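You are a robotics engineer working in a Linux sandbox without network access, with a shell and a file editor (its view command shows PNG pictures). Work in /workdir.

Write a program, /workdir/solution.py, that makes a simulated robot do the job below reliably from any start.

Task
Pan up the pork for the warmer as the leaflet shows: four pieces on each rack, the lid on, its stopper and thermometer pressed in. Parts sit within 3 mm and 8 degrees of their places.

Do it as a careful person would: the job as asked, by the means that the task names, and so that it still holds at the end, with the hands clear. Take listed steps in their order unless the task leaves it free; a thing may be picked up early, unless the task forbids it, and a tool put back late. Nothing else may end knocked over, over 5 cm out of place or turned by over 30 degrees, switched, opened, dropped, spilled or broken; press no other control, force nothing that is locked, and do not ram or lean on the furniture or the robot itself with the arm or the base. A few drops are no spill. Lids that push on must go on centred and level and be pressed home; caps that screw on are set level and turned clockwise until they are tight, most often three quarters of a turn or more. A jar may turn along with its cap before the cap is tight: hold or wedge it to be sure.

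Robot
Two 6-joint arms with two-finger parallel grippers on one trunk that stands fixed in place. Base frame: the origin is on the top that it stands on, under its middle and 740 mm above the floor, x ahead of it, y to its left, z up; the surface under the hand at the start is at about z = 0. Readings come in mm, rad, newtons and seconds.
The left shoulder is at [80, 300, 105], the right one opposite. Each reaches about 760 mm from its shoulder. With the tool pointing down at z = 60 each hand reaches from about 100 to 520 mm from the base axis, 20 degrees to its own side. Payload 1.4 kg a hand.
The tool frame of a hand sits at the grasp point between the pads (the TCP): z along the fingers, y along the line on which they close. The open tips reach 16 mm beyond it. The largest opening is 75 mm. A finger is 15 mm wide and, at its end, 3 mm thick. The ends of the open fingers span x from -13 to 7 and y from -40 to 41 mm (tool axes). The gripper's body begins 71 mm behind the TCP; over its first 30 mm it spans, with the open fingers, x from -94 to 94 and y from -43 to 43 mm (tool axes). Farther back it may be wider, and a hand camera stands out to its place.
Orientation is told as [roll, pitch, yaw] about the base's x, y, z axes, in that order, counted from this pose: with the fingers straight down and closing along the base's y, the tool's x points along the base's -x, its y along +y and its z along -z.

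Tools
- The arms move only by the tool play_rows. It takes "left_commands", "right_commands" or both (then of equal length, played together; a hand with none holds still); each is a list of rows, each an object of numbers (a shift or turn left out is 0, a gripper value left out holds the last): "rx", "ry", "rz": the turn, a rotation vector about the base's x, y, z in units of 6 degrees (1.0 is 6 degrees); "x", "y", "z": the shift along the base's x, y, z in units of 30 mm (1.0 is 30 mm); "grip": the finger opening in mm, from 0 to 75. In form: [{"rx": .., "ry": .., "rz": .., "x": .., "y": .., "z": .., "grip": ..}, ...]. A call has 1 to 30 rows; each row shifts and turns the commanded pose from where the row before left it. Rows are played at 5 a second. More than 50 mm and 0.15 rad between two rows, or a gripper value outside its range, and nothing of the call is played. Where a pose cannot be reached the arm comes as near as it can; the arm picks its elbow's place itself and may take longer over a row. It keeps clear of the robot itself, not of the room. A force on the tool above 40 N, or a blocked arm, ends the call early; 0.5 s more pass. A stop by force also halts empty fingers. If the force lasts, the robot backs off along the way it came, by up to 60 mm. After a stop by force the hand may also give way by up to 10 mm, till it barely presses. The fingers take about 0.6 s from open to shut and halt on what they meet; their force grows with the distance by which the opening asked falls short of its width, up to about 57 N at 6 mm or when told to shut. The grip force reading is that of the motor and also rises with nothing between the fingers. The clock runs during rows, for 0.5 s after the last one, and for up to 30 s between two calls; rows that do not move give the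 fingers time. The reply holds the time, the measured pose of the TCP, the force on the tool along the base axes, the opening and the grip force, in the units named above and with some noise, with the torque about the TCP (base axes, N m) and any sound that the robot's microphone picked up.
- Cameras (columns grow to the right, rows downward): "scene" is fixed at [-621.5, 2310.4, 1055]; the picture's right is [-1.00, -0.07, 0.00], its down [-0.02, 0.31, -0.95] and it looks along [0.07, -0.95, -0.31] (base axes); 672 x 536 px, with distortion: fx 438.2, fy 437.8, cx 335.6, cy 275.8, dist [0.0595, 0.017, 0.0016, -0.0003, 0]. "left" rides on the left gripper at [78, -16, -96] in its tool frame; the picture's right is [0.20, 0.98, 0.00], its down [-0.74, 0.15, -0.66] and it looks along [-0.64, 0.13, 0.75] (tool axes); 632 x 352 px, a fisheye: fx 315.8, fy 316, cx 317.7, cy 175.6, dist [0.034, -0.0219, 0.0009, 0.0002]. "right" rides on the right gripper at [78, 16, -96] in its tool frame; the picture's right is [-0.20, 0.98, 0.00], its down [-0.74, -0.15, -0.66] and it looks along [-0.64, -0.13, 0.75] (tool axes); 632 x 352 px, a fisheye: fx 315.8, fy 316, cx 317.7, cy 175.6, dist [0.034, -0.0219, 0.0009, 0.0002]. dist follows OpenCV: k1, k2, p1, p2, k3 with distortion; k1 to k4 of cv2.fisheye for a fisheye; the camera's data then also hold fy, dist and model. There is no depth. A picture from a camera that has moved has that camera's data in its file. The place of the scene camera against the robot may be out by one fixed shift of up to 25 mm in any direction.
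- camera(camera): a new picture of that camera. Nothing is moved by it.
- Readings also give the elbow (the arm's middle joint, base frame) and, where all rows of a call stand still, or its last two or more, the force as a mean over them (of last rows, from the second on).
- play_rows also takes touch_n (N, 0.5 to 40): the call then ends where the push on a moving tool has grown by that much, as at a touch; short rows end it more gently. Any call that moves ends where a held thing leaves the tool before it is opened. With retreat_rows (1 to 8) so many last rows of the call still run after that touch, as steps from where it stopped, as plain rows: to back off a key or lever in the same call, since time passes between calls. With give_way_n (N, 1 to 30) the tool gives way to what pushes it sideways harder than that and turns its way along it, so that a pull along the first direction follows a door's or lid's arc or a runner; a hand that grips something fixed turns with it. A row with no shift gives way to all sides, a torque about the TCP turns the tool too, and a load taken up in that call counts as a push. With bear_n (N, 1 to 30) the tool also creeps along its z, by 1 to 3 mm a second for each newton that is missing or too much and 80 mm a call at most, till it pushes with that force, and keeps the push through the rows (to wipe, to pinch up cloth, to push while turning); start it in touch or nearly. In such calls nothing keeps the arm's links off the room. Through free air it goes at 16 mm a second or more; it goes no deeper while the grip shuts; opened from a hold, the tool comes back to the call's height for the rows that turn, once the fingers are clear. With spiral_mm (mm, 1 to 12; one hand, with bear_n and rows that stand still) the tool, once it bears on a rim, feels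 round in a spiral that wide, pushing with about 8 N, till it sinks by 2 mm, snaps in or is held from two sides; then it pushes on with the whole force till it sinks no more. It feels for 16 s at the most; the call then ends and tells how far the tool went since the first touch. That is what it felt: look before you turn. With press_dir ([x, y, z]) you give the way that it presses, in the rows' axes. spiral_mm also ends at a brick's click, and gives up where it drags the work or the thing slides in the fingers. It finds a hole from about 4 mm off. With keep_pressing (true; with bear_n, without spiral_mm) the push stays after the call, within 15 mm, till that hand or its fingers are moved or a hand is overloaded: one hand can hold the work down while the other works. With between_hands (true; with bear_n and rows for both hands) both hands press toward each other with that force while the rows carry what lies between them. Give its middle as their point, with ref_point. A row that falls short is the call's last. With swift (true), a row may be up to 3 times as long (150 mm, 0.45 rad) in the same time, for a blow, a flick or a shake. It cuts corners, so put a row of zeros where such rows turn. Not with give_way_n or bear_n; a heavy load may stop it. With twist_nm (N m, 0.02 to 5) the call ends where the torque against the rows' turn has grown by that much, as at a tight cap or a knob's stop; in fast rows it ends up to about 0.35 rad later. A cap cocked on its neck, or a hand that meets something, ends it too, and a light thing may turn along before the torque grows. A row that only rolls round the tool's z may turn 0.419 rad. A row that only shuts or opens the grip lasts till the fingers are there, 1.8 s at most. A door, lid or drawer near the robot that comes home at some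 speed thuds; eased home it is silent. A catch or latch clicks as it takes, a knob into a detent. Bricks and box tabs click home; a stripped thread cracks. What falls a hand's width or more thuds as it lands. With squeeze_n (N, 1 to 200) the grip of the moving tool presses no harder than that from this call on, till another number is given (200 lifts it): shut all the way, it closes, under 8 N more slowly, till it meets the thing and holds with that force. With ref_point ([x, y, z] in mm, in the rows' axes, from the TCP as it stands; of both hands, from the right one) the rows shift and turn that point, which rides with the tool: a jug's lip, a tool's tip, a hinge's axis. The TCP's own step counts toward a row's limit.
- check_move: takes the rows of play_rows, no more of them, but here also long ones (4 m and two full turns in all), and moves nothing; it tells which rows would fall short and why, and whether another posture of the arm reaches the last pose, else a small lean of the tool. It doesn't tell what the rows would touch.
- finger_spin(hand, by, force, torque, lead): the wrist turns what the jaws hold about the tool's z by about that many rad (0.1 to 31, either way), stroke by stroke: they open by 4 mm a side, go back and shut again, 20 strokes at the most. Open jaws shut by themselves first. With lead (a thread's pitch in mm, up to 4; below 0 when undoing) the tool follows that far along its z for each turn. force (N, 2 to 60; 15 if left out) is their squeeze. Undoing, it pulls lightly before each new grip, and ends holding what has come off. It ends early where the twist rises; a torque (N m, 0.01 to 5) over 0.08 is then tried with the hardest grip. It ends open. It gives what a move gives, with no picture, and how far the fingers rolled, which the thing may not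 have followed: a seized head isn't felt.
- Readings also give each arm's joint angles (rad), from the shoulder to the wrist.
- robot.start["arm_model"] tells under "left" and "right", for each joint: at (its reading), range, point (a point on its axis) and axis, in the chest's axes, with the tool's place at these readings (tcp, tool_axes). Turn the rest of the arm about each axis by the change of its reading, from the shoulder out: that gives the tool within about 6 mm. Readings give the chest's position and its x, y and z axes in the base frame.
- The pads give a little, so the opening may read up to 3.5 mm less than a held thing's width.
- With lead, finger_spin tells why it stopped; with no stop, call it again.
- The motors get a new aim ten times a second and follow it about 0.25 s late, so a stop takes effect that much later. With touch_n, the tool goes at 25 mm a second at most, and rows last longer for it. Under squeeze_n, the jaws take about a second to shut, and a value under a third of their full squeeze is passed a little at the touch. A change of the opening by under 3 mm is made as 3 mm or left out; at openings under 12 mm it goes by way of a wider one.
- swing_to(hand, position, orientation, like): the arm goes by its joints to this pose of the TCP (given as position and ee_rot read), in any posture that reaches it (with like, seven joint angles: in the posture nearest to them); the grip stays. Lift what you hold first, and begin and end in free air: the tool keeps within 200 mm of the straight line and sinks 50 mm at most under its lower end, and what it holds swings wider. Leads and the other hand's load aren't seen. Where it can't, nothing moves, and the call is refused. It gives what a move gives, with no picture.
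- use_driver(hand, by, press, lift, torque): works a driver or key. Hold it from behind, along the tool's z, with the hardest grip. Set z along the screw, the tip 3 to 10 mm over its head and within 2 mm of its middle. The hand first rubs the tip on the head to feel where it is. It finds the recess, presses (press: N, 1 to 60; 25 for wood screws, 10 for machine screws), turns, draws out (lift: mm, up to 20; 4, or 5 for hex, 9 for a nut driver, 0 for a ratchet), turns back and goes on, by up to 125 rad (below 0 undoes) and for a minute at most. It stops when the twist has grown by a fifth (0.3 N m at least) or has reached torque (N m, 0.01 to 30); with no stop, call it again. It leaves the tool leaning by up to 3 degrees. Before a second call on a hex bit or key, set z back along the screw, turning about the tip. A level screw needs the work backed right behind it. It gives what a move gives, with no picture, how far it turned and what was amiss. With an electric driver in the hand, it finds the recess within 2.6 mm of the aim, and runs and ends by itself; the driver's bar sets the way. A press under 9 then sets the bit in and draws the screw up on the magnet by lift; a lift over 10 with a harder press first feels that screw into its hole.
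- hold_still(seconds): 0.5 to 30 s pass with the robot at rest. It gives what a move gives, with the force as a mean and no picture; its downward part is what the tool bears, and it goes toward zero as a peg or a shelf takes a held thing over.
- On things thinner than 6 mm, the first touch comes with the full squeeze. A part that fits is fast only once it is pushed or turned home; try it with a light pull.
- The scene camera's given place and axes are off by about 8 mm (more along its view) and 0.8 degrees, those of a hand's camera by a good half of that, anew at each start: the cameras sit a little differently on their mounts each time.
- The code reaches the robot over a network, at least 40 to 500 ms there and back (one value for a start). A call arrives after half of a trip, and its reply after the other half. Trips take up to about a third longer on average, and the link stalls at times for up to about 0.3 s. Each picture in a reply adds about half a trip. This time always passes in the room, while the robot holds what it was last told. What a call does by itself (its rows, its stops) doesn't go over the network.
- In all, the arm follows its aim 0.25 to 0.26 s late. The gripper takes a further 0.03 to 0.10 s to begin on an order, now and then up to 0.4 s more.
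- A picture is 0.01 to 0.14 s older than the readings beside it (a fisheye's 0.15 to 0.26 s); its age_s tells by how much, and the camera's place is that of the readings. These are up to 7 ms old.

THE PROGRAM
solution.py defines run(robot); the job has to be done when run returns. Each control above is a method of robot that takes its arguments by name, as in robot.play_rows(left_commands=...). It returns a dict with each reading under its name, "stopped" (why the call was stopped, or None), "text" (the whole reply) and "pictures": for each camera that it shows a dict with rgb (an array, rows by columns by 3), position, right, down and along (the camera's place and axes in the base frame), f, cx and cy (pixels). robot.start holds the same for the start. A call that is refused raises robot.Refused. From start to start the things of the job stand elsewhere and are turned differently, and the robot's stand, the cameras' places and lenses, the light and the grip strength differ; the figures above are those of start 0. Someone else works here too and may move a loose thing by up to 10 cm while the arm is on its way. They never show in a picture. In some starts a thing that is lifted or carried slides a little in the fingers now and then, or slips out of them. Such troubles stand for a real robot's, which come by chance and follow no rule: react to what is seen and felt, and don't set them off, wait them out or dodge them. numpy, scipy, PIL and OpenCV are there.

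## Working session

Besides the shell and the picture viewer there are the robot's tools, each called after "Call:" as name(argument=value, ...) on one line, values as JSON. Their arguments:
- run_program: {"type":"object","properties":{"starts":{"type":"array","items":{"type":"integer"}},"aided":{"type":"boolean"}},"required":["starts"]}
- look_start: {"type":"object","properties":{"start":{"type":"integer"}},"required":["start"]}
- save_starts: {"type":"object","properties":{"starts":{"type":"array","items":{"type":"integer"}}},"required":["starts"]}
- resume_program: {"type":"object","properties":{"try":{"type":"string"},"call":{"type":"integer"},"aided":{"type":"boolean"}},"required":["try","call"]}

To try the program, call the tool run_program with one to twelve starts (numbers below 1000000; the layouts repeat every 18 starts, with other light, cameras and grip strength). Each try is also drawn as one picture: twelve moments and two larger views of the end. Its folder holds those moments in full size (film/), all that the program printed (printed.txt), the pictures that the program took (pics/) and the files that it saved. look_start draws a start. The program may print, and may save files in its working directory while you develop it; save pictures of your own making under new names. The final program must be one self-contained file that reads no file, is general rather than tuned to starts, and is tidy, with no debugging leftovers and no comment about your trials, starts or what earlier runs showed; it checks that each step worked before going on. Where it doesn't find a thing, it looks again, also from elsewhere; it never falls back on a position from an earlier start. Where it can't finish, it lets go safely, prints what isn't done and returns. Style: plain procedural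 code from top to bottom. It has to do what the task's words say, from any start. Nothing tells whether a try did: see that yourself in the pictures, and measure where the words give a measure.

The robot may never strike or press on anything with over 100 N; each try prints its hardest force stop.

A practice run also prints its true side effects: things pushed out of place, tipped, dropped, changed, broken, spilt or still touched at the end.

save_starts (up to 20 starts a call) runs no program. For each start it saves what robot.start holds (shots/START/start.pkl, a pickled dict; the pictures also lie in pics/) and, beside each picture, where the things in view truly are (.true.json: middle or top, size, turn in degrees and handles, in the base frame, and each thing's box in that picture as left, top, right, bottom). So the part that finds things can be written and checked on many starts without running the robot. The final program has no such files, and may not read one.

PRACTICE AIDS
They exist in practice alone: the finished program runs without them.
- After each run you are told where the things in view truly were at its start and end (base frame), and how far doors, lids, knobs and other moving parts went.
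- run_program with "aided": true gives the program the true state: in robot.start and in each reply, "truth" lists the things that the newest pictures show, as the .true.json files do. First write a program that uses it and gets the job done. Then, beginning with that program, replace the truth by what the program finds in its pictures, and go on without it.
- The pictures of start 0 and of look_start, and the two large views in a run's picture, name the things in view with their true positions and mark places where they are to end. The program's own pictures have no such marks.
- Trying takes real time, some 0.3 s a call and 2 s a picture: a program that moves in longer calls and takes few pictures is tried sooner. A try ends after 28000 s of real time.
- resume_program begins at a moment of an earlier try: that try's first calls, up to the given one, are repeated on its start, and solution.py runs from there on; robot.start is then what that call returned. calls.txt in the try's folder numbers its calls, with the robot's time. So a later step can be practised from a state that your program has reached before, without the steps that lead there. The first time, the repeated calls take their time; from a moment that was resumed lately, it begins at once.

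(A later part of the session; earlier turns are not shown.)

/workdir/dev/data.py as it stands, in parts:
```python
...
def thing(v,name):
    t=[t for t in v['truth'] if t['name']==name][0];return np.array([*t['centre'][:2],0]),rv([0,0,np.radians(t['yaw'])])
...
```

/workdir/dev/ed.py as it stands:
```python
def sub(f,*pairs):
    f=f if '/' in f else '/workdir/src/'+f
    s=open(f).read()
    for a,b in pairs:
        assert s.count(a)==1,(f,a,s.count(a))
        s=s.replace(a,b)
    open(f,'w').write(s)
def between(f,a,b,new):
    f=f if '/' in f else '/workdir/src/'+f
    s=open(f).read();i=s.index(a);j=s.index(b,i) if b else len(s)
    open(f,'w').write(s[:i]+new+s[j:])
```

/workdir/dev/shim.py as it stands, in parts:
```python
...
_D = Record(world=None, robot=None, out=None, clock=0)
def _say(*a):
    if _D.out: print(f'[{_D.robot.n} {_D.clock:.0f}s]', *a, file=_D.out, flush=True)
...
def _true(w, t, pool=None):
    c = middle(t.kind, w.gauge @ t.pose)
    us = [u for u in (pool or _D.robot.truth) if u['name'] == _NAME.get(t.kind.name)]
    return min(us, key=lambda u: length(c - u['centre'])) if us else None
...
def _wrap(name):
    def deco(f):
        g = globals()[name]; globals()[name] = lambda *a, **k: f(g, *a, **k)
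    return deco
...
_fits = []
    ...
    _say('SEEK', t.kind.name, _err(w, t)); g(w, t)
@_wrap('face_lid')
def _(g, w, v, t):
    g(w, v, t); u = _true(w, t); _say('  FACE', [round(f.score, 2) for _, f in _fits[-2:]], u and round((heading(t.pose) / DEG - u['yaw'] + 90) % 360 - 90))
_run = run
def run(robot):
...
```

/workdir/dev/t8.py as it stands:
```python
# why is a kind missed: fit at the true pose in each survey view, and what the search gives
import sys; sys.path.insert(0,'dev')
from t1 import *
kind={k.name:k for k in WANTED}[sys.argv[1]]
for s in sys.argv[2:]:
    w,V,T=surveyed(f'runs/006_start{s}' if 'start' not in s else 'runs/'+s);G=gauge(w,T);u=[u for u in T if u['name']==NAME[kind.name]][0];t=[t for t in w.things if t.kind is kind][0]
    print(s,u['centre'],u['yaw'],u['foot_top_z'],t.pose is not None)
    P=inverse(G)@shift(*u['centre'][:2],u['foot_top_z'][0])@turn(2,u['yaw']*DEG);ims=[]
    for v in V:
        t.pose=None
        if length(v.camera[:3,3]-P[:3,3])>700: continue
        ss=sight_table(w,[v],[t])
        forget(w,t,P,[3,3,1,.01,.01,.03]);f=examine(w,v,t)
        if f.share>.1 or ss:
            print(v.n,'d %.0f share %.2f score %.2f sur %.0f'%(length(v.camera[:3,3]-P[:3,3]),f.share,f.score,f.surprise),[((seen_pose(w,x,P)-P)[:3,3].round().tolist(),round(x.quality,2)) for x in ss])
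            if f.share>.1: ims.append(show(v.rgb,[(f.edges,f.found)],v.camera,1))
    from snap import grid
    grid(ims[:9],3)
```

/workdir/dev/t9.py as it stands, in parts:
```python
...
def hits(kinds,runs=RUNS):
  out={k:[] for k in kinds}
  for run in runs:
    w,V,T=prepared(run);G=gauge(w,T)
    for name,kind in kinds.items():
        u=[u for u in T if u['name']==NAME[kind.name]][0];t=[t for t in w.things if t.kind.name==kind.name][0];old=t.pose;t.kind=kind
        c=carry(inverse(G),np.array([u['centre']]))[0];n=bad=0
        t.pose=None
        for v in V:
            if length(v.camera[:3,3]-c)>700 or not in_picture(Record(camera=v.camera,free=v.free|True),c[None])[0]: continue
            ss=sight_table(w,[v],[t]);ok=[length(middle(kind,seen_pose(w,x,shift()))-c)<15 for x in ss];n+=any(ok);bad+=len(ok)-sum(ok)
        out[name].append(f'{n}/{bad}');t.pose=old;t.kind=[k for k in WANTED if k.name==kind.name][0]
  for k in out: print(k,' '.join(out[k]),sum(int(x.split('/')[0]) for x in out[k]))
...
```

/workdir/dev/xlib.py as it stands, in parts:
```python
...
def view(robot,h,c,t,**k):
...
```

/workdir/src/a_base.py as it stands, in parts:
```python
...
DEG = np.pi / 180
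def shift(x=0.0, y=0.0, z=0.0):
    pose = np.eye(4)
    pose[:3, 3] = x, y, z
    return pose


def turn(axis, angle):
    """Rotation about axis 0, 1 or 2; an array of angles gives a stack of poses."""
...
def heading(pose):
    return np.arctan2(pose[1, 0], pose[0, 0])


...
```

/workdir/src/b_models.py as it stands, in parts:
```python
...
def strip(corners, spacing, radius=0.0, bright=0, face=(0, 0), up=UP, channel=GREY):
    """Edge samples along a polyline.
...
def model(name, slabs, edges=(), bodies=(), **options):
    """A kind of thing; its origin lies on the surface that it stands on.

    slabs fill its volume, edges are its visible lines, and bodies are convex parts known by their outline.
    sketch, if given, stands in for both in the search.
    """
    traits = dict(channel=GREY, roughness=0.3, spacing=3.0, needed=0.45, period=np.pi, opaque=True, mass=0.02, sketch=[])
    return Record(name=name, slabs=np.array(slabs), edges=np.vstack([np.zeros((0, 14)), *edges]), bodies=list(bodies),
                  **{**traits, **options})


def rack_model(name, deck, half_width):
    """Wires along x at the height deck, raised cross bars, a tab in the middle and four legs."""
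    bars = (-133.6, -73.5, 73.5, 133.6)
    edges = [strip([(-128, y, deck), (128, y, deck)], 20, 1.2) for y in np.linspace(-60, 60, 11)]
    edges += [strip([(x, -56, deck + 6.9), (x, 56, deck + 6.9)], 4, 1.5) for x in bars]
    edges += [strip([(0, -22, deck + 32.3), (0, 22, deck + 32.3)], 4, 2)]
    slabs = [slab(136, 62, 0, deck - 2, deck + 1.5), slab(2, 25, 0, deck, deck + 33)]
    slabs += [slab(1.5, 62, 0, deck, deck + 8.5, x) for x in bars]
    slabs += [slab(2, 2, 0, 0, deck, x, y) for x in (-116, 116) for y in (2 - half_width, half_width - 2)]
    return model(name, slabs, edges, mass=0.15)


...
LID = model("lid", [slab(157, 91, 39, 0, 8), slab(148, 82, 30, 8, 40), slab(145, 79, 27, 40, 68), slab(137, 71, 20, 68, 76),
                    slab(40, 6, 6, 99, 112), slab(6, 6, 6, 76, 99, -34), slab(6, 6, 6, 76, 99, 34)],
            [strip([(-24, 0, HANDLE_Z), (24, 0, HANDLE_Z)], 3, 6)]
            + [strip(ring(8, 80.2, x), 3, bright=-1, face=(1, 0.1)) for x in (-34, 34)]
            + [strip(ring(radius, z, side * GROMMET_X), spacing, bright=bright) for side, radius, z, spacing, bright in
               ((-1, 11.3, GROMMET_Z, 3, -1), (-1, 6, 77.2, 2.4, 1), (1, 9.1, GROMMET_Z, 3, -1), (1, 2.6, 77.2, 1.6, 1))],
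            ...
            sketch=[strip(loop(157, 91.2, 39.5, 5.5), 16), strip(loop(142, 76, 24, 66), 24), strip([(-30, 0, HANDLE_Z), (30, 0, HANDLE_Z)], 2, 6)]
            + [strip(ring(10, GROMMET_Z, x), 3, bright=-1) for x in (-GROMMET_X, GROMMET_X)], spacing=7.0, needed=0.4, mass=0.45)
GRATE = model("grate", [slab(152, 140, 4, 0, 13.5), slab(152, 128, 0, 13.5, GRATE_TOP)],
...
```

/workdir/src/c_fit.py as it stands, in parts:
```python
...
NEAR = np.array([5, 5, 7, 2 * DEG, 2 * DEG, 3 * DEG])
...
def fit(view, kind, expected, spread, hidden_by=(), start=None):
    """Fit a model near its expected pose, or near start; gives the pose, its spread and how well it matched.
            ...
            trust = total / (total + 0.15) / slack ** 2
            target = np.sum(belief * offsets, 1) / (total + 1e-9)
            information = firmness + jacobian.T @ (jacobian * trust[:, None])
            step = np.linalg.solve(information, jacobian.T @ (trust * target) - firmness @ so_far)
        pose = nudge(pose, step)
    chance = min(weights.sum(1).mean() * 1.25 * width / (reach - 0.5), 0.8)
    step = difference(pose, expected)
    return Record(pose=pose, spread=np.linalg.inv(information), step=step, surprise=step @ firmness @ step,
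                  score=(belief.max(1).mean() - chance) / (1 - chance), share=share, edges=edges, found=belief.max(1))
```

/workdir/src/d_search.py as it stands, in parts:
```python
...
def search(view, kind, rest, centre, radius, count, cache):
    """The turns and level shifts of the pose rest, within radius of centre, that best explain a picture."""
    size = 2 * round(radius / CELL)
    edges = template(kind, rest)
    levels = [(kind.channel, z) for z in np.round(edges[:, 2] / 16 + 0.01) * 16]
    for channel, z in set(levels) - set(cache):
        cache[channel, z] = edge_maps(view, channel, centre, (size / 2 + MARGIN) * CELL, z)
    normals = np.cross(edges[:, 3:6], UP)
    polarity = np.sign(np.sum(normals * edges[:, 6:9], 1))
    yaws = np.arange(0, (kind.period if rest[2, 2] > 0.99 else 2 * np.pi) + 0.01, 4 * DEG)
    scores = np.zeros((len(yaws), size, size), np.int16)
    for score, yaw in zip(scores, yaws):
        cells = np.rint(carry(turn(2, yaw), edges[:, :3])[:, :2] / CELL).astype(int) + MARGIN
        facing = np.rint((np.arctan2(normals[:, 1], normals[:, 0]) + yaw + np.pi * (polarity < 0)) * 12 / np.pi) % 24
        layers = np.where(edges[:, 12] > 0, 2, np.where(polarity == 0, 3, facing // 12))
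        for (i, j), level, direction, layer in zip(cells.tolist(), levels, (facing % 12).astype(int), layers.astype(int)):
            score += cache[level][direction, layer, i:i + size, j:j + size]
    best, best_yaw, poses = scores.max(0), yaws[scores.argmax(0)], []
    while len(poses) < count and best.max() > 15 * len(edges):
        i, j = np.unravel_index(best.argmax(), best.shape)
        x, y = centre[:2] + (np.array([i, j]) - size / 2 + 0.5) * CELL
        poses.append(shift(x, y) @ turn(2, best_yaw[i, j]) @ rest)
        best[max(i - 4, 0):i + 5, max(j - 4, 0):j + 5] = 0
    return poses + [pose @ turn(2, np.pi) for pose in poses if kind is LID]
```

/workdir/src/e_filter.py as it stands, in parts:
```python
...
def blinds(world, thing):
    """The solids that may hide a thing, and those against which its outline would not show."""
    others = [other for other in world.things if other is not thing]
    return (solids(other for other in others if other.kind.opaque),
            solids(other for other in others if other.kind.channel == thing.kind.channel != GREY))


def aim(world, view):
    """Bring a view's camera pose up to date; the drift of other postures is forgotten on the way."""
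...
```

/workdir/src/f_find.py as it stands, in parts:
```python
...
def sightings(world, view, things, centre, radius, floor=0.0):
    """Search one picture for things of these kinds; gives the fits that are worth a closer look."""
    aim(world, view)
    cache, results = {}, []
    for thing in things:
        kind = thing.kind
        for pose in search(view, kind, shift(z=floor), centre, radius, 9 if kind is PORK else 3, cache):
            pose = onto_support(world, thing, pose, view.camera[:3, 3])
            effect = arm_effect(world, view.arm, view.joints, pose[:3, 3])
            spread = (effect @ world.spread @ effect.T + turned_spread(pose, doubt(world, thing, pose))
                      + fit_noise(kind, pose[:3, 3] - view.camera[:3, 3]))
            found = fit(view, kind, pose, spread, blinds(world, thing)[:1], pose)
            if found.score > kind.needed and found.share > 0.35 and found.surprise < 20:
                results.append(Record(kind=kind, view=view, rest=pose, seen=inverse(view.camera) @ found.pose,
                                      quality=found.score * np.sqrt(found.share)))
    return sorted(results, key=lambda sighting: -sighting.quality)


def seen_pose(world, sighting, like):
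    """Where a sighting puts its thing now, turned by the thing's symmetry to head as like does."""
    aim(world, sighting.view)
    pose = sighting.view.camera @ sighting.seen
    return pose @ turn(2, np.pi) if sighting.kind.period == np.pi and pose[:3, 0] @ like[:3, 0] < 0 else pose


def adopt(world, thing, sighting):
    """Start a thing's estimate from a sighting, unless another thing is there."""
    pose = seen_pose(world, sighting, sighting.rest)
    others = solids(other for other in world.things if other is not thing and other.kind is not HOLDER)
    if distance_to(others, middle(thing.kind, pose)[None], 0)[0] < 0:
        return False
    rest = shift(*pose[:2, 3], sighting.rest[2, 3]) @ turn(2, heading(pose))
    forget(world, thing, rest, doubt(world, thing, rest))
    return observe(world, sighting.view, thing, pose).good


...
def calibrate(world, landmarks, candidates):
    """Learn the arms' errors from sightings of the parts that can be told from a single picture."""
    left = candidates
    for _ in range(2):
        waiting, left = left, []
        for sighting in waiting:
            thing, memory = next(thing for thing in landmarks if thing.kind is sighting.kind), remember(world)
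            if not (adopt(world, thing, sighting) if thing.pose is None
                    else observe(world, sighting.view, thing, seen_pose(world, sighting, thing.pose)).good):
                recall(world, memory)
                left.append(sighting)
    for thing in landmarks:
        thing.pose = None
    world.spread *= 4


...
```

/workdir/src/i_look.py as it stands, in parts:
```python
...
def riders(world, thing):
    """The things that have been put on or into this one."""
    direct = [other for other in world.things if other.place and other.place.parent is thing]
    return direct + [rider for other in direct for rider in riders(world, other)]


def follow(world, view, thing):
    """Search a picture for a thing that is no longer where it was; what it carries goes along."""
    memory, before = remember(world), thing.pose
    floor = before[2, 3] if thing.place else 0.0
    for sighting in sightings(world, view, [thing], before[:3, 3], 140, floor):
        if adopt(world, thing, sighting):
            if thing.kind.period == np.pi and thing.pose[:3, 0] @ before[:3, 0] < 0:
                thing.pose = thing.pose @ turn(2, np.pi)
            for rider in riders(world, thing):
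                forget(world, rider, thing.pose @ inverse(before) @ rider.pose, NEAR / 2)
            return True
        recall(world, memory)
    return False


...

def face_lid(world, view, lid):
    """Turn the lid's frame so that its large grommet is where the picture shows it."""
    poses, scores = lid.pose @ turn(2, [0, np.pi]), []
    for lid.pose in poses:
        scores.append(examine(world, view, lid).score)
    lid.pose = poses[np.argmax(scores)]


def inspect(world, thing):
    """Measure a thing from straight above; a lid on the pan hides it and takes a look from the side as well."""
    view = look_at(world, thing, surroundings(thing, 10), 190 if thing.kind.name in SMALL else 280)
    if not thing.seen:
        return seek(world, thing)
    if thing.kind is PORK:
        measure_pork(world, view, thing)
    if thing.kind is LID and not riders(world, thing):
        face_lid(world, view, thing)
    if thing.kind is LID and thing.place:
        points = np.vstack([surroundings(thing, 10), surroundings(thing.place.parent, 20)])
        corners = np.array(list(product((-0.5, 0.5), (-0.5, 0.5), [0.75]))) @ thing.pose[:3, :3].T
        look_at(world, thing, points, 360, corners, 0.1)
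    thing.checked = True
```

View /workdir/v/a.jpg

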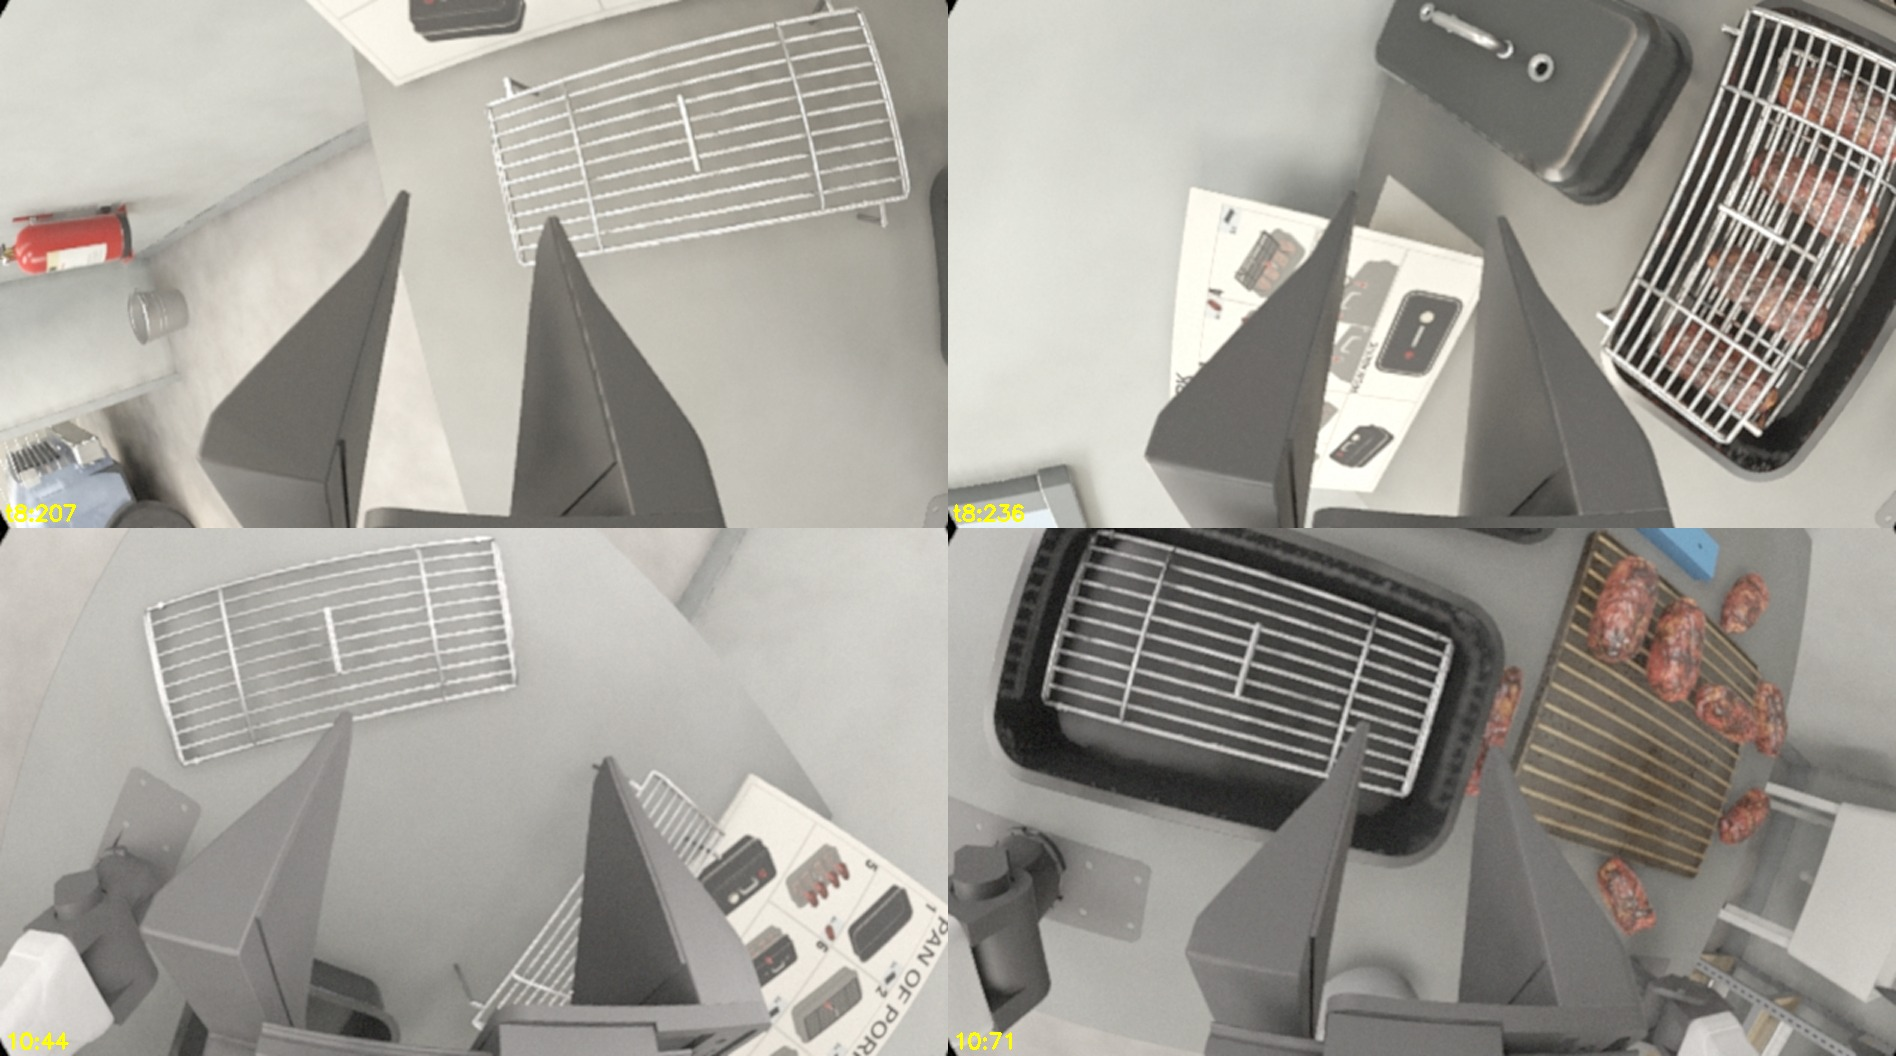

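```bash
cd /workdir; python3 - <<'E'
import sys; sys.path.insert(0,'dev')
from ed import *
sub('d_search.py',("    return poses + [pose @ turn(2, np.pi) for pose in poses if kind is LID]\n","    return poses\n"))
sub('b_models.py',("    sketch, if given, stands in for both in the search.\n","    sketch, if given, stands in for both in the search.  twins are the moves after which it looks much the same.\n"),
("opaque=True, mass=0.02, sketch=[])","opaque=True, mass=0.02,\n                  sketch=[], twins=[])"),
("edges = [strip([(-128, y, deck), (128, y, deck)], 20, 1.2) for y in np.linspace(-60, 60, 11)]","edges = [strip([(-128, y, deck), (128, y, deck)], 8 if abs(y) == 60 else 24, 1.2) for y in range(-60, 61, 12)]"),
("return model(name, slabs, edges, mass=0.15)","return model(name, slabs, edges, mass=0.15, twins=[shift(y=12 * wires) for wires in (-3, -2, -1, 1, 2, 3)])"),
("spacing=7.0, needed=0.4, mass=0.45)","\n            twins=[turn(2, np.pi)], spacing=7.0, needed=0.4, mass=0.45)"))
sub('c_fit.py',("edges=edges, found=belief.max(1))\n",'''edges=edges, found=belief.max(1))


def best_twin(view, kind, pose, hidden_by):
    """Of a pose and those in which the thing looks much the same, the move to the one that matches best, and its fit."""
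    moves = [np.eye(4), *kind.twins]
    fits = [fit(view, kind, pose @ move, np.diag(NEAR / 5) ** 2, hidden_by) for move in moves]
    return max(zip(moves, fits), key=lambda pair: pair[1].score * pair[1].share ** 0.1)


'''))
sub('f_find.py',("""            if found.score > kind.needed and found.share > 0.35 and found.surprise < 20:
""","""            if found.score < 0.6 * kind.needed or found.surprise > 20:
                continue
            if kind.twins:
                found = best_twin(view, kind, found.pose, blinds(world, thing)[:1])[1]
            if found.score > kind.needed and found.share > 0.35:
"""),("""    rest = shift(*pose[:2, 3], sighting.rest[2, 3]) @ turn(2, heading(pose))""","""    rest = shift(*pose[:2, 3], sighting.rest[2, 3]) @ turn(2, heading(pose))"""),
("pose = seen_pose(world, sighting, sighting.rest)","pose = seen_pose(world, sighting)"),
('''def seen_pose(world, sighting, like):
    """Where a sighting puts its thing now, turned by the thing's symmetry to head as like does."""
    aim(world, sighting.view)
    pose = sighting.view.camera @ sighting.seen
    return pose @ turn(2, np.pi) if sighting.kind.period == np.pi and pose[:3, 0] @ like[:3, 0] < 0 else pose
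''','''def headed_like(pose, like):
    return pose @ turn(2, np.pi) if pose[:3, 0] @ like[:3, 0] < 0 else pose


def seen_pose(world, sighting):
    """Where a sighting puts its thing now."""
    aim(world, sighting.view)
    return sighting.view.camera @ sighting.seen
'''),("seen_pose(world, sighting, thing.pose)","headed_like(seen_pose(world, sighting), thing.pose)"))
sub('i_look.py',("""            if thing.kind.period == np.pi and thing.pose[:3, 0] @ before[:3, 0] < 0:
                thing.pose = thing.pose @ turn(2, np.pi)
""","""            if thing.kind.period == np.pi:
                thing.pose = headed_like(thing.pose, before)
"""),("""    if thing.kind is LID and not riders(world, thing):
        face_lid(world, view, thing)
""","""    if thing.kind.twins and not riders(world, thing):
        aim(world, view)
        thing.pose = thing.pose @ best_twin(view, thing.kind, thing.pose, blinds(world, thing))[0]
"""))
between('i_look.py','def face_lid','def inspect','')
sub('/workdir/dev/shim.py',("""@_wrap('face_lid')
def _(g, w, v, t):
    g(w, v, t); u = _true(w, t); _say('  FACE', [round(f.score, 2) for _, f in _fits[-2:]], u and round((heading(t.pose) / DEG - u['yaw'] + 90) % 360 - 90))
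""","""@_wrap('best_twin')
def _(g, v, k, p, h):
    r = g(v, k, p, h)
    if _D.world and hasattr(_D.world, 'table') and not np.allclose(r[0], np.eye(4)): _say('  TWIN', k.name, r[0][:2, 3], round(r[1].score, 2))
    return r
_print = print
def print(*a, **k):
    if not k: _say('PRINT', *a)
    if k or not a[0].startswith('setback'): _print(*a, **k)
"""))
E
sed -i 's/seen_pose(w,x,P)/seen_pose(w,x)/; s/seen_pose(w,x,shift())/seen_pose(w,x)/' dev/t8.py dev/t9.py; tail -3 src/d_search.py | cat -A | tail -3; cat src/[a-y]_*.py | grep -n -B2 "^# -----" | head -60;
(OMP_NUM_THREADS=1 python3 dev/t1.py 009_start{0,1,2,3,4,5} & OMP_NUM_THREADS=1 python3 dev/t1.py 009_start{8,10,11,13,14,15}; wait)
```

```text
    return poses$
$
$
24-
25-
26:# ------------------------------------------------------------------ poses
--
82-
83-
84:# ------------------------------------------------------------------ arms
--
154-
155-
156:# ------------------------------------------------------------------ cameras
--
177-
178-
179:# ------------------------------------------------------------------ models of the things
--
303-                [strip([(-210, -94, 3), (210, -94, 3), (210, 42, 265), (-210, 42, 265), (-210, -94, 3)], 12,
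304-                       bright=-1, up=(0, -0.89, 0.46))], roughness=2.0, needed=0.35, period=2 * np.pi)
305:# ------------------------------------------------------------------ fitting a model to a picture
--
471-
472-
473:# ------------------------------------------------------------------ searching a picture
--
543-
544-
545:# ------------------------------------------------------------------ the estimate of arms and things
--
738-
739-
740:# ------------------------------------------------------------------ pictures
--
790-
791-
792:# ------------------------------------------------------------------ finding things
--
914-
915-
916:# ------------------------------------------------------------------ free space
--
1034-
1035-
1036:# ------------------------------------------------------------------ moves
--
1115-
1116-
1117:# ------------------------------------------------------------------ looking
--
1303-        look_at(world, thing, points, 360, corners, 0.1)
1304-    thing.checked = True
1305:# ------------------------------------------------------------------ grasps and plans
--
1446-
1447-
1448:# ------------------------------------------------------------------ taking and setting down
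--
1596-
1597-
1598:# ------------------------------------------------------------------ the job
009_start0 39 
009_start8 40 
009_start10 42  pork [-0.1 -2.3 -0.8] -0.2 t24/0 |
009_start1 45 
009_start2 42  pork [ 3.4 -0.5 -0.3] -0.2 t0/1 |
009_start11 45 
009_start3 44 
009_start13 46  pan [-16.2  -3.6  -0.1] -1.6 t0/0 | grat [-15.4   8.4  -0. ] -1.7 t0/0 | low  [-16.    6.   -0.6] -1.6 t0/0 | tall [66.8  9.7 -0.3] -3.2 t0/0 | lid [24.1  2.8 -1. ] -1.9 t0/0 | leaf [27.3 13.   2.2] -1.8 t0/0 | pork [-12.9   2.5  -0.9] -3.2 t0/1 | pork [13.6 20.   0.2] -0.3 t0/0 | pork [ 5.4 24.3 -0. ] 0.2 t0/2 | pork [-13.9 -11.    0.4] -3.3 t0/2 | pork [ -5.6 -12.8  -0.1] -1.4 t0/3 | pork [ -6.7 -20.   -1.2] -1.5 t0/1 | pork [-20.3   4.2   0.4] -2.2 t0/1 | pork [ 8.7 18.2  0.5] -1.5 t0/1 | stop [-11.1 -20.3   1. ] 0.0 t0/1 | ther [ -1.4 -28.5   1.3] -0.0 t0/2 |
009_start4 45  pork [ 3.3  0.1 -0.6] -0.0 t0/2 |
009_start14 44 
009_start5 43 
pork rms [1.33 1.06 0.8  1.05 1.38]
009_start15 41 
pork rms [5.45 7.18 0.78 1.3  1.34]
```

```bash
cd /workdir; grep -a -A8 SURVEY runs/009_start13/dev.txt | cut -c1-150; cat dev/moves.py; python3 dev/moves.py runs/009_start* 2>&1 | cut -c1-200 | head -70
```

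```text
[42 76s] SURVEY cpu 49 []
[42 76s]     pan [267. 176.  -0.] 91 err [ 0.1 -0.5 -0.1] yaw 0.1 tilt 0/0
[42 76s]     grate [ 285. -190.   -0.] 90 err [ 1.2  0.5 -0. ] yaw -0.0 tilt 0/0
[42 76s]     low rack [ 89. 492.  -0.] 161 err [-0.3 -0.1 -0.6] yaw 0.2 tilt 0/0
[42 76s]     tall rack [355. 615.   0.] 91 err [-0.6  1.  -0.3] yaw -0.4 tilt 0/0
[42 76s]     lid [492. 134.   0.] -90 err [ 0.7  0.6 -0.9] yaw -0.1 tilt 0/0
[42 76s]     holder [ 481. -131.   -0.] 90 no truth
[42 76s]     leaflet [589. 543.   0.] -90 err [ 1.2 -1.9  2.2] yaw -0.0 tilt 0/0
[42 76s]     pork [122. 112.  -1.] 101 err [-0.9  1.6 -1. ] yaw -1.2 tilt 1/0
# things that jump between two calls without being held
import sys; sys.path.insert(0,'dev')
from logs import *
for run in sys.argv[1:]:
    prev=None;out=[];pos={}
    for e in entries(run):
        if len(e)!=4: break
        n,name,a,d=e
        for h in ('left','right'):
            if h+'_position' in d: pos[h]=(np.array(d[h+'_position']),d[h+'_grip_width'],d[h+'_grip_force'])
        T=d.get('truth',[])
        if prev and len(T)==len(prev):
            for t,u in zip(T,prev):
                c,b=np.array(t['centre']),np.array(u['centre'])
                held=any(np.linalg.norm(p-c)<90 and f>2 for p,g,f in pos.values())
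                if t['name']==u['name'] and (np.linalg.norm(c-b)>6 or abs(t['tilt']-u['tilt'])>12) and not held:
                    out.append(f"{n} {d.get('clock','')}s {t['name']} {b}->{c} tilt {u['tilt']}->{t['tilt']} yaw {u['yaw']}->{t['yaw']} hand {min(np.linalg.norm(p-b) for p,g,f in pos.values()):.0f}")
        if T: prev=T
    print(run,*out[:8],sep='\n   ')
runs/009_start0
   44 s pork piece [630. -56.  20.]->[ 469. -287.   29.] tilt 0->14 yaw 136.0->-88.0 hand 737
   44 s pork piece [ 469. -287.   29.]->[ 219. -235.   38.] tilt 14->0 yaw -88.0->-117.0 hand 486
   44 s pork piece [ 219. -235.   38.]->[ 535. -161.   20.] tilt 0->0 yaw -117.0->-12.0 hand 387
   395 807.7s pork piece [364. 302.  97.]->[362. 304.  85.] tilt 13->0 yaw 89.0->93.0 hand 10
   626 1348.7s pork piece [281. -21.  45.]->[281. -21.  38.] tilt 6->0 yaw 59.0->59.0 hand 25
runs/009_start1
   181 308.6s pork piece [291.   6.  53.]->[289.   6.  38.] tilt 1->0 yaw -17.0->-19.0 hand 7
   694 1126.1s domed pan lid [328. 253. 112.]->[321. 253. 115.] tilt 0->2 yaw 89.0->89.0 hand 95
   694 1126.1s vent stopper [327. 179. 140.]->[319. 180. 143.] tilt 0->2 yaw 121.0->121.0 hand 154
   697 1129.7s domed pan lid [295. 256. 134.]->[291. 254. 122.] tilt 2->6 yaw 97.0->97.0 hand 101
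   697 1129.7s vent stopper [303. 182. 159.]->[298. 181. 152.] tilt 2->6 yaw 129.0->129.0 hand 154
   726 1190.8s pan thermometer [177. -31.  31.]->[192. -32.  12.] tilt 64->56 yaw -90.0->-140.0 hand 21
runs/009_start10
   156 281.5s pork piece [ 282. -105.   54.]->[ 282. -104.   38.] tilt 7->0 yaw -56.0->-55.0 hand 16
   413 682.1s pork piece [246. 131.  89.]->[245. 140.  85.] tilt 22->0 yaw -177.0->-177.0 hand 16
   476 782.3s pork piece [238. 211.  99.]->[239. 212.  85.] tilt 8->0 yaw -175.0->-175.0 hand 15
runs/009_start11
   11 s pork piece [ 194. -258.   32.]->[ 285. -607.   20.] tilt 19->0 yaw 10.0->-32.0 hand 439
   11 s pork piece [ 600. -453.   20.]->[ 194. -258.   32.] tilt 0->19 yaw -122.0->10.0 hand 518
   11 s pork piece [ 274. -514.   38.]->[ 600. -453.   20.] tilt 0->0 yaw -2.0->-122.0 hand 566
   11 s pork piece [ 410. -286.   38.]->[ 274. -514.   38.] tilt 0->0 yaw -3.0->-2.0 hand 368
   11 s pork piece [ 257. -371.   38.]->[ 410. -286.   38.] tilt 0->0 yaw 177.0->-3.0 hand 466
   11 s pork piece [ 453. -161.   20.]->[ 257. -371.   38.] tilt 0->0 yaw -126.0->177.0 hand 322
   11 s pork piece [ 456. -587.   29.]->[ 453. -161.   20.] tilt 14->0 yaw -89.0->-126.0 hand 604
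   103 236.6s pork piece [181. -42.  48.]->[177. -44.  33.] tilt 18->0 yaw -176.0->-176.0 hand 9
runs/009_start13
   99 204.3s low pan rack [273. 170.  25.]->[266. 170.  25.] tilt 0->0 yaw 91.0->89.0 hand 44
   99 204.3s pork piece [282. 130.  33.]->[273. 130.  33.] tilt 0->0 yaw -1.0->-4.0 hand 14
   100 206.5s low pan rack [266. 170.  25.]->[258. 168.  25.] tilt 0->0 yaw 89.0->89.0 hand 82
   100 206.5s pork piece [273. 130.  33.]->[262. 123.  33.] tilt 0->0 yaw -4.0->4.0 hand 64
   159 302.8s pork piece [270.  62.  41.]->[272.  62.  33.] tilt 12->0 yaw -2.0->-2.0 hand 10
   209 385.0s pork piece [271. 271.  42.]->[270. 271.  33.] tilt 6->0 yaw -178.0->-178.0 hand 5
   216 s pork piece [ 383. -397.   20.]->[ 487. -251.   20.] tilt 0->0 yaw 176.0->167.0 hand 384
   216 s pork piece [ 326. -296.   38.]->[ 383. -397.   20.] tilt 0->0 yaw -108.0->176.0 hand 385
runs/009_start14
   255 514.7s pork piece [279. -52.  50.]->[282. -51.  38.] tilt 11->0 yaw 32.0->32.0 hand 14
   428 849.8s pork piece [276. -28.  49.]->[278. -28.  38.] tilt 17->0 yaw -6.0->-5.0 hand 5
   462 916.2s pork piece [273. 238.  96.]->[276. 239.  85.] tilt 17->0 yaw -3.0->-3.0 hand 8
   609 1206.9s pork piece [272. 239.  99.]->[275. 239.  85.] tilt 21->0 yaw 0.0->0.0 hand 8
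   791 1569.4s small roaster pan [281. 194.  30.]->[291. 188.  30.] tilt 0->0 yaw -95.0->-98.0 hand 142
   791 1569.4s low pan rack [280. 195.  25.]->[291. 189.  25.] tilt 0->0 yaw -94.0->-98.0 hand 146
   791 1569.4s tall pan rack [283. 194.  51.]->[294. 187.  51.] tilt 0->0 yaw -94.0->-98.0 hand 124
   791 1569.4s pork piece [278. 154.  85.]->[286. 148.  85.] tilt 0->0 yaw -5.0->-9.0 hand 130
runs/009_start15
   45 108.3s low pan rack [115. 566.  21.]->[195. 589.  21.] tilt 0->0 yaw 30.0->27.0 hand 83
   133 233.3s pork piece [324. 279.  41.]->[325. 280.  33.] tilt 12->0 yaw 0.0->0.0 hand 24
   316 502.9s pork piece [318. 135.  92.]->[318. 135.  85.] tilt 1->0 yaw 1.0->1.0 hand 4
   362 578.3s pork piece [313. 278.  98.]->[315. 278.  85.] tilt 10->0 yaw 180.0->180.0 hand 4
   422 675.5s pork piece [317. 343.  99.]->[318. 343.  85.] tilt 1->0 yaw 180.0->180.0 hand 4
   486 768.7s small roaster pan [318. 239.  30.]->[335. 234.  30.] tilt 0->0 yaw -90.0->-96.0 hand 140
   486 768.7s low pan rack [313. 241.  25.]->[329. 237.  25.] tilt 0->0 yaw -89.0->-94.0 hand 144
   486 768.7s tall pan rack [319. 239.  51.]->[335. 234.  51.] tilt 0->0 yaw -90.0->-96.0 hand 123
runs/009_start2
   430 699.5s pork piece [235. 270.  94.]->[237. 270.  85.] tilt 13->0 yaw -1.0->-1.0 hand 6
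   573 923.5s small roaster pan [230. 231.  30.]->[244. 226.  30.] tilt 0->0 yaw -89.0->-94.0 hand 143
   573 923.5s low pan rack [230. 230.  25.]->[244. 225.  25.] tilt 0->0 yaw 91.0->86.0 hand 148
   573 923.5s tall pan rack [230. 231.  51.]->[245. 226.  51.] tilt 0->0 yaw -89.0->-94.0 hand 125
   573 923.5s pork piece [229. 191.  33.]->[240. 186.  33.] tilt 0->0 yaw 0.0->-5.0 hand 164
   573 923.5s pork piece [229. 270.  33.]->[247. 265.  33.] tilt 0->0 yaw 1.0->-4.0 hand 126
   573 923.5s pork piece [233. 191.  85.]->[245. 186.  85.] tilt 0->0 yaw -1.0->-6.0 hand 130
   573 923.5s pork piece [231. 125.  33.]->[237. 121.  33.] tilt 0->0 yaw 1.0->-3.0 hand 213
runs/009_start3
   108 207.2s pork piece [151. 102.  31.]->[151. 102.  20.] tilt 16->0 yaw -3.0->-3.0 hand 16
   318 509.6s pork piece [328. 357.  42.]->[329. 357.  33.] tilt 5->0 yaw -180.0->-179.0 hand 6
   628 973.8s pork piece [252.  -5.  55.]->[254.  -8.  38.] tilt 2->0 yaw -69.0->-71.0 hand 12
   713 1108.6s pork piece [335. 293. 101.]->[336. 293.  90.] tilt 1->4 yaw -179.0->-179.0 hand 2
   876 s pork piece [337. 149.  90.]->[324. 293.  33.] tilt 4->0 yaw 0.0->1.0 hand 513
   1044 s pork piece [337. 149.  90.]->[324. 293.  33.] tilt 4->0 yaw 0.0->1.0 hand 493
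   1380 s pork piece [337. 149.  90.]->[324. 293.  33.] tilt 4->0 yaw 0.0->1.0 hand 509
```

```bash
cd /workdir; cat > dev/q1.py <<'E'
import sys,re,glob,numpy as np
np.set_printoptions(precision=1,suppress=True,linewidth=200)
A=[];B=[]
for run in sys.argv[1:]:
    out=''
    for l in open(run+'/dev.txt',errors='ignore'):
        m=re.search(r'\[(\d+) .*(PLACED pork|INSPECT pork (\d+)).*\[([^\]]*)\] TRUE off \[([^\]]*)\] z \[([\d.]+), ([\d.]+)\] yaw (\S+) tilt (\d+)',l)
        if m:
            est=np.array(m[4].split(),float);t=np.array(m[5].split(),float)
            if m[3]:
                e=np.array(re.search(r'=> err \[([^\]]*)\]',l)[1].split(),float);B.append([*e,est[0],np.hypot(*t)])
                out+=f' i{m[3]}:{est[0]:.1f}/{np.hypot(*t):.1f}'
            else: A.append([*t,float(m[8]),float(m[6])]);out+=f' P{m[1]}({t[0]:.0f},{t[1]:.0f}{"" if abs(float(m[8]))<4 else ",y"+m[8]}{"" if int(m[9])<3 else ",t"+m[9]})'
    print(run[-7:],out)
A=np.array(A);B=np.array(B);print('placed',len(A),'median abs',np.median(abs(A),0),'p90',np.percentile(abs(A),90,0));print('inspect',len(B),'mean',B.mean(0),'std',B.std(0))
E
python3 dev/q1.py runs/009_start*
```

```text
_start0  P102(0,-1) P133(-0,1) i13:9.9/9.2 P189(0,1) P247(-0,-2) i8:1.1/0.3 i11:0.7/2.4 i12:0.9/0.4 i13:2.7/1.3 P276(-2,-2) i13:3.0/3.0 P303(-1,-1) i13:1.3/0.8 P330(-0,-1) i11:0.6/1.0 i9:2.7/3.1 P420(2,-1) P469(1,-2) P535(-1,-3)
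_start1  P101(0,-2) P128(-2,2) P154(1,3) P215(0,-4) i7:2.3/2.9 P240(-1,-0) i7:2.1/1.3 P265(-0,-0) i7:0.7/0.4 i9:2.0/2.9 P293(-0,1) i9:0.5/1.1 i11:2.8/2.0 P316(0,-0) i11:1.1/0.1 i12:1.8/4.0 P385(1,0) P448(1,0,t124) P507(1,2) P576(0,-1) i8:1.8/1.1 i10:1.5/1.9 i13:0.7/1.1 i14:0.7/1.1
start10  P103(1,-13) P133(1,-19) P189(-1,-13) P248(-0,-12) i7:1.7/13.0 i10:0.7/13.3 i11:7.1/18.9 P274(0,-11) P295(0,-13) i7:0.4/11.3 i11:1.0/12.8 i12:2.5/12.4 P320(-1,-11) i12:1.9/11.0 P387(-1,1) P416(8,2) P479(0,4)
start11  P106(0,-2) P136(-0,-1) P167(1,-0) P200(-2,1) i8:3.1/1.9 P224(-2,-1) i8:2.1/2.2 P249(-2,-1) i8:2.1/2.2 P272(-1,-5) i8:5.5/5.3 i11:0.7/1.1 i13:0.6/0.9 i14:1.7/2.0 P373(-0,2,y-4) P439(-1,-2) P508(-0,0) P563(1,-3) i7:1.3/2.1 i9:0.8/1.7 i10:1.6/0.4 i12:2.7/3.3 P597(0,-1) i12:1.1/1.1
start13  P101(-5,12) i11:11.8/13.0 P133(1,4) P162(-1,3) P187(0,-2) i7:2.1/1.8 P212(-2,1) i7:2.8/2.1 P235(-2,-3) i7:0.3/3.3 i11:7.7/12.7 P263(-1,5) i11:0.4/4.8 i12:2.7/3.5 P288(-1,3) i12:1.9/3.4 i13:3.3/3.1 P313(-0,6,y-4) i13:0.8/5.8 P452(-2,-5,t4) P522(2,-2,t4) P576(-1,-8,y-5,t4) P640(1,1,t4) i8:0.4/1.7 i9:3.4/7.1 P663(1,4,t4) i9:1.1/3.9 i10:2.2/2.0 i10:5.6/3.6 i8:4.0/1.3 P713(1,4,t4) P734(1,2,t4) i10:7.0/3.6 P769(3,-3,t4) i8:2.7/3.7 P798(-0,-1,t4) i8:1.4/1.2 i9:1.7/1.1 i10:3.9/4.3 P826(1,-5,t4) i10:0.8/5.2 i14:3.2/4.9 P856(1,-2,t4) i9:8.2/0.3 P888(0,-9,t4) P909(0,-4,t4) i8:1.1/2.2 i9:7.2/9.2 P934(0,-3,t4) i9:2.2/3.3 i14:2.5/4.1
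start14  P101(1,1) P127(0,0) P153(1,-1) P285(1,1) i7:1.5/1.1 i10:0.5/0.3 i13:1.2/1.2 i14:1.1/1.2 P347(-0,-4) P403(0,1) P465(-2,-7) P526(1,-1) i8:5.4/7.5 i8:6.4/7.4 i8:6.2/7.5 i8:6.2/7.5 i8:2.8/7.5 P612(-1,-6) i8:3.6/6.5 i8:4.5/6.4 P677(-0,-0) i8:0.9/0.4 i9:2.5/1.3 P703(0,1) i9:0.7/1.3 i11:0.7/1.5 i12:0.3/4.3
start15  P106(1,-1) P136(-2,3) P167(-1,-0) P198(-0,-2) i9:2.0/1.3 i11:9.9/3.6 P223(-3,-8) i11:1.2/8.5 i13:1.4/9.3 i14:0.5/4.8 P287(0,-1) P319(1,0) P365(-1,4) P425(-1,2) i7:0.3/0.9 i8:1.8/4.3 i10:1.1/1.7 i12:0.2/1.2
_start2  P102(0,2) P131(-0,0) P162(-1,1) P193(2,1) i7:0.9/0.8 i8:2.3/2.7 P255(-1,2) i8:0.4/2.1 i10:1.6/3.0 i13:2.3/2.0 P282(0,1) i13:1.2/1.1 P343(-0,-2) i11:1.6/2.6 P433(-1,-7) P487(-1,1) i9:0.5/0.9 i12:0.6/2.1 i14:1.1/7.0
_start3  P138(1,-1) P169(0,-2) P200(-1,-1) P263(0,-5) i7:0.3/1.5 i9:4.6/4.5 P292(1,-0) i9:0.6/1.4 i12:3.5/2.1 P321(1,-8) i12:7.4/7.8 P345(-0,-2) i12:1.6/0.9 i13:1.1/2.2 P543(-0,9,t4) P603(-1,9,t4) P663(0,7,t4) P716(-1,10,t4) i8:0.5/10.0 i10:1.4/8.0 i11:0.4/7.0 i14:0.6/8.0
_start4  P100(-0,1) P128(0,0) P155(-0,-0) P184(-2,-1) i11:1.1/1.3 i12:0.7/1.0 i13:0.4/0.9 i14:1.2/2.0 P288(-1,2) P345(-1,0) P402(1,1) P429(-0,-8) i7:0.7/1.0 i8:1.6/2.0 i9:0.4/7.6 i10:0.5/1.7
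_start5  P125(-0,-1) P155(-0,-1) P179(2,-0) P237(0,-1) i7:1.0/1.0 i8:1.1/2.1 i11:0.6/1.1 i13:1.5/0.9 P365(2,4) P422(-1,4) P477(-0,5) P503(-1,9) i9:2.0/5.5 P528(-1,0) i9:2.8/1.4 P552(-2,2) i9:2.0/3.4 P576(-2,2) i9:1.9/3.3 i10:1.1/4.7 i12:3.4/4.3 i12:4.1/4.3 P651(-1,4) i12:0.7/3.9 i14:2.5/9.4 P676(-1,7) i14:1.5/7.3
_start8  P98(1,0) P124(1,-1) P157(0,4) P188(-0,-1) i7:1.8/1.3 i8:1.4/3.8 i11:0.7/1.0 i14:0.4/0.7 P264(-1,18,t4) P321(-2,22,t4) P401(-3,20,t4) P461(-1,22,t4) i9:1.1/20.2 i10:0.7/22.2 i12:2.3/21.6 P492(-2,18,t4) i12:1.5/17.8 i13:2.3/17.2 i13:3.0/17.2 P532(-2,17,t4) i13:0.8/17.6
placed 138 median abs [ 0.8  1.9  1.  13. ] p90 [ 2.  10.4  2.  66. ]
inspect 147 mean [ 0.2 -0.1 -0.2  2.2  4.5] std [2.2 1.2 1.1 2.1 4.7]
```

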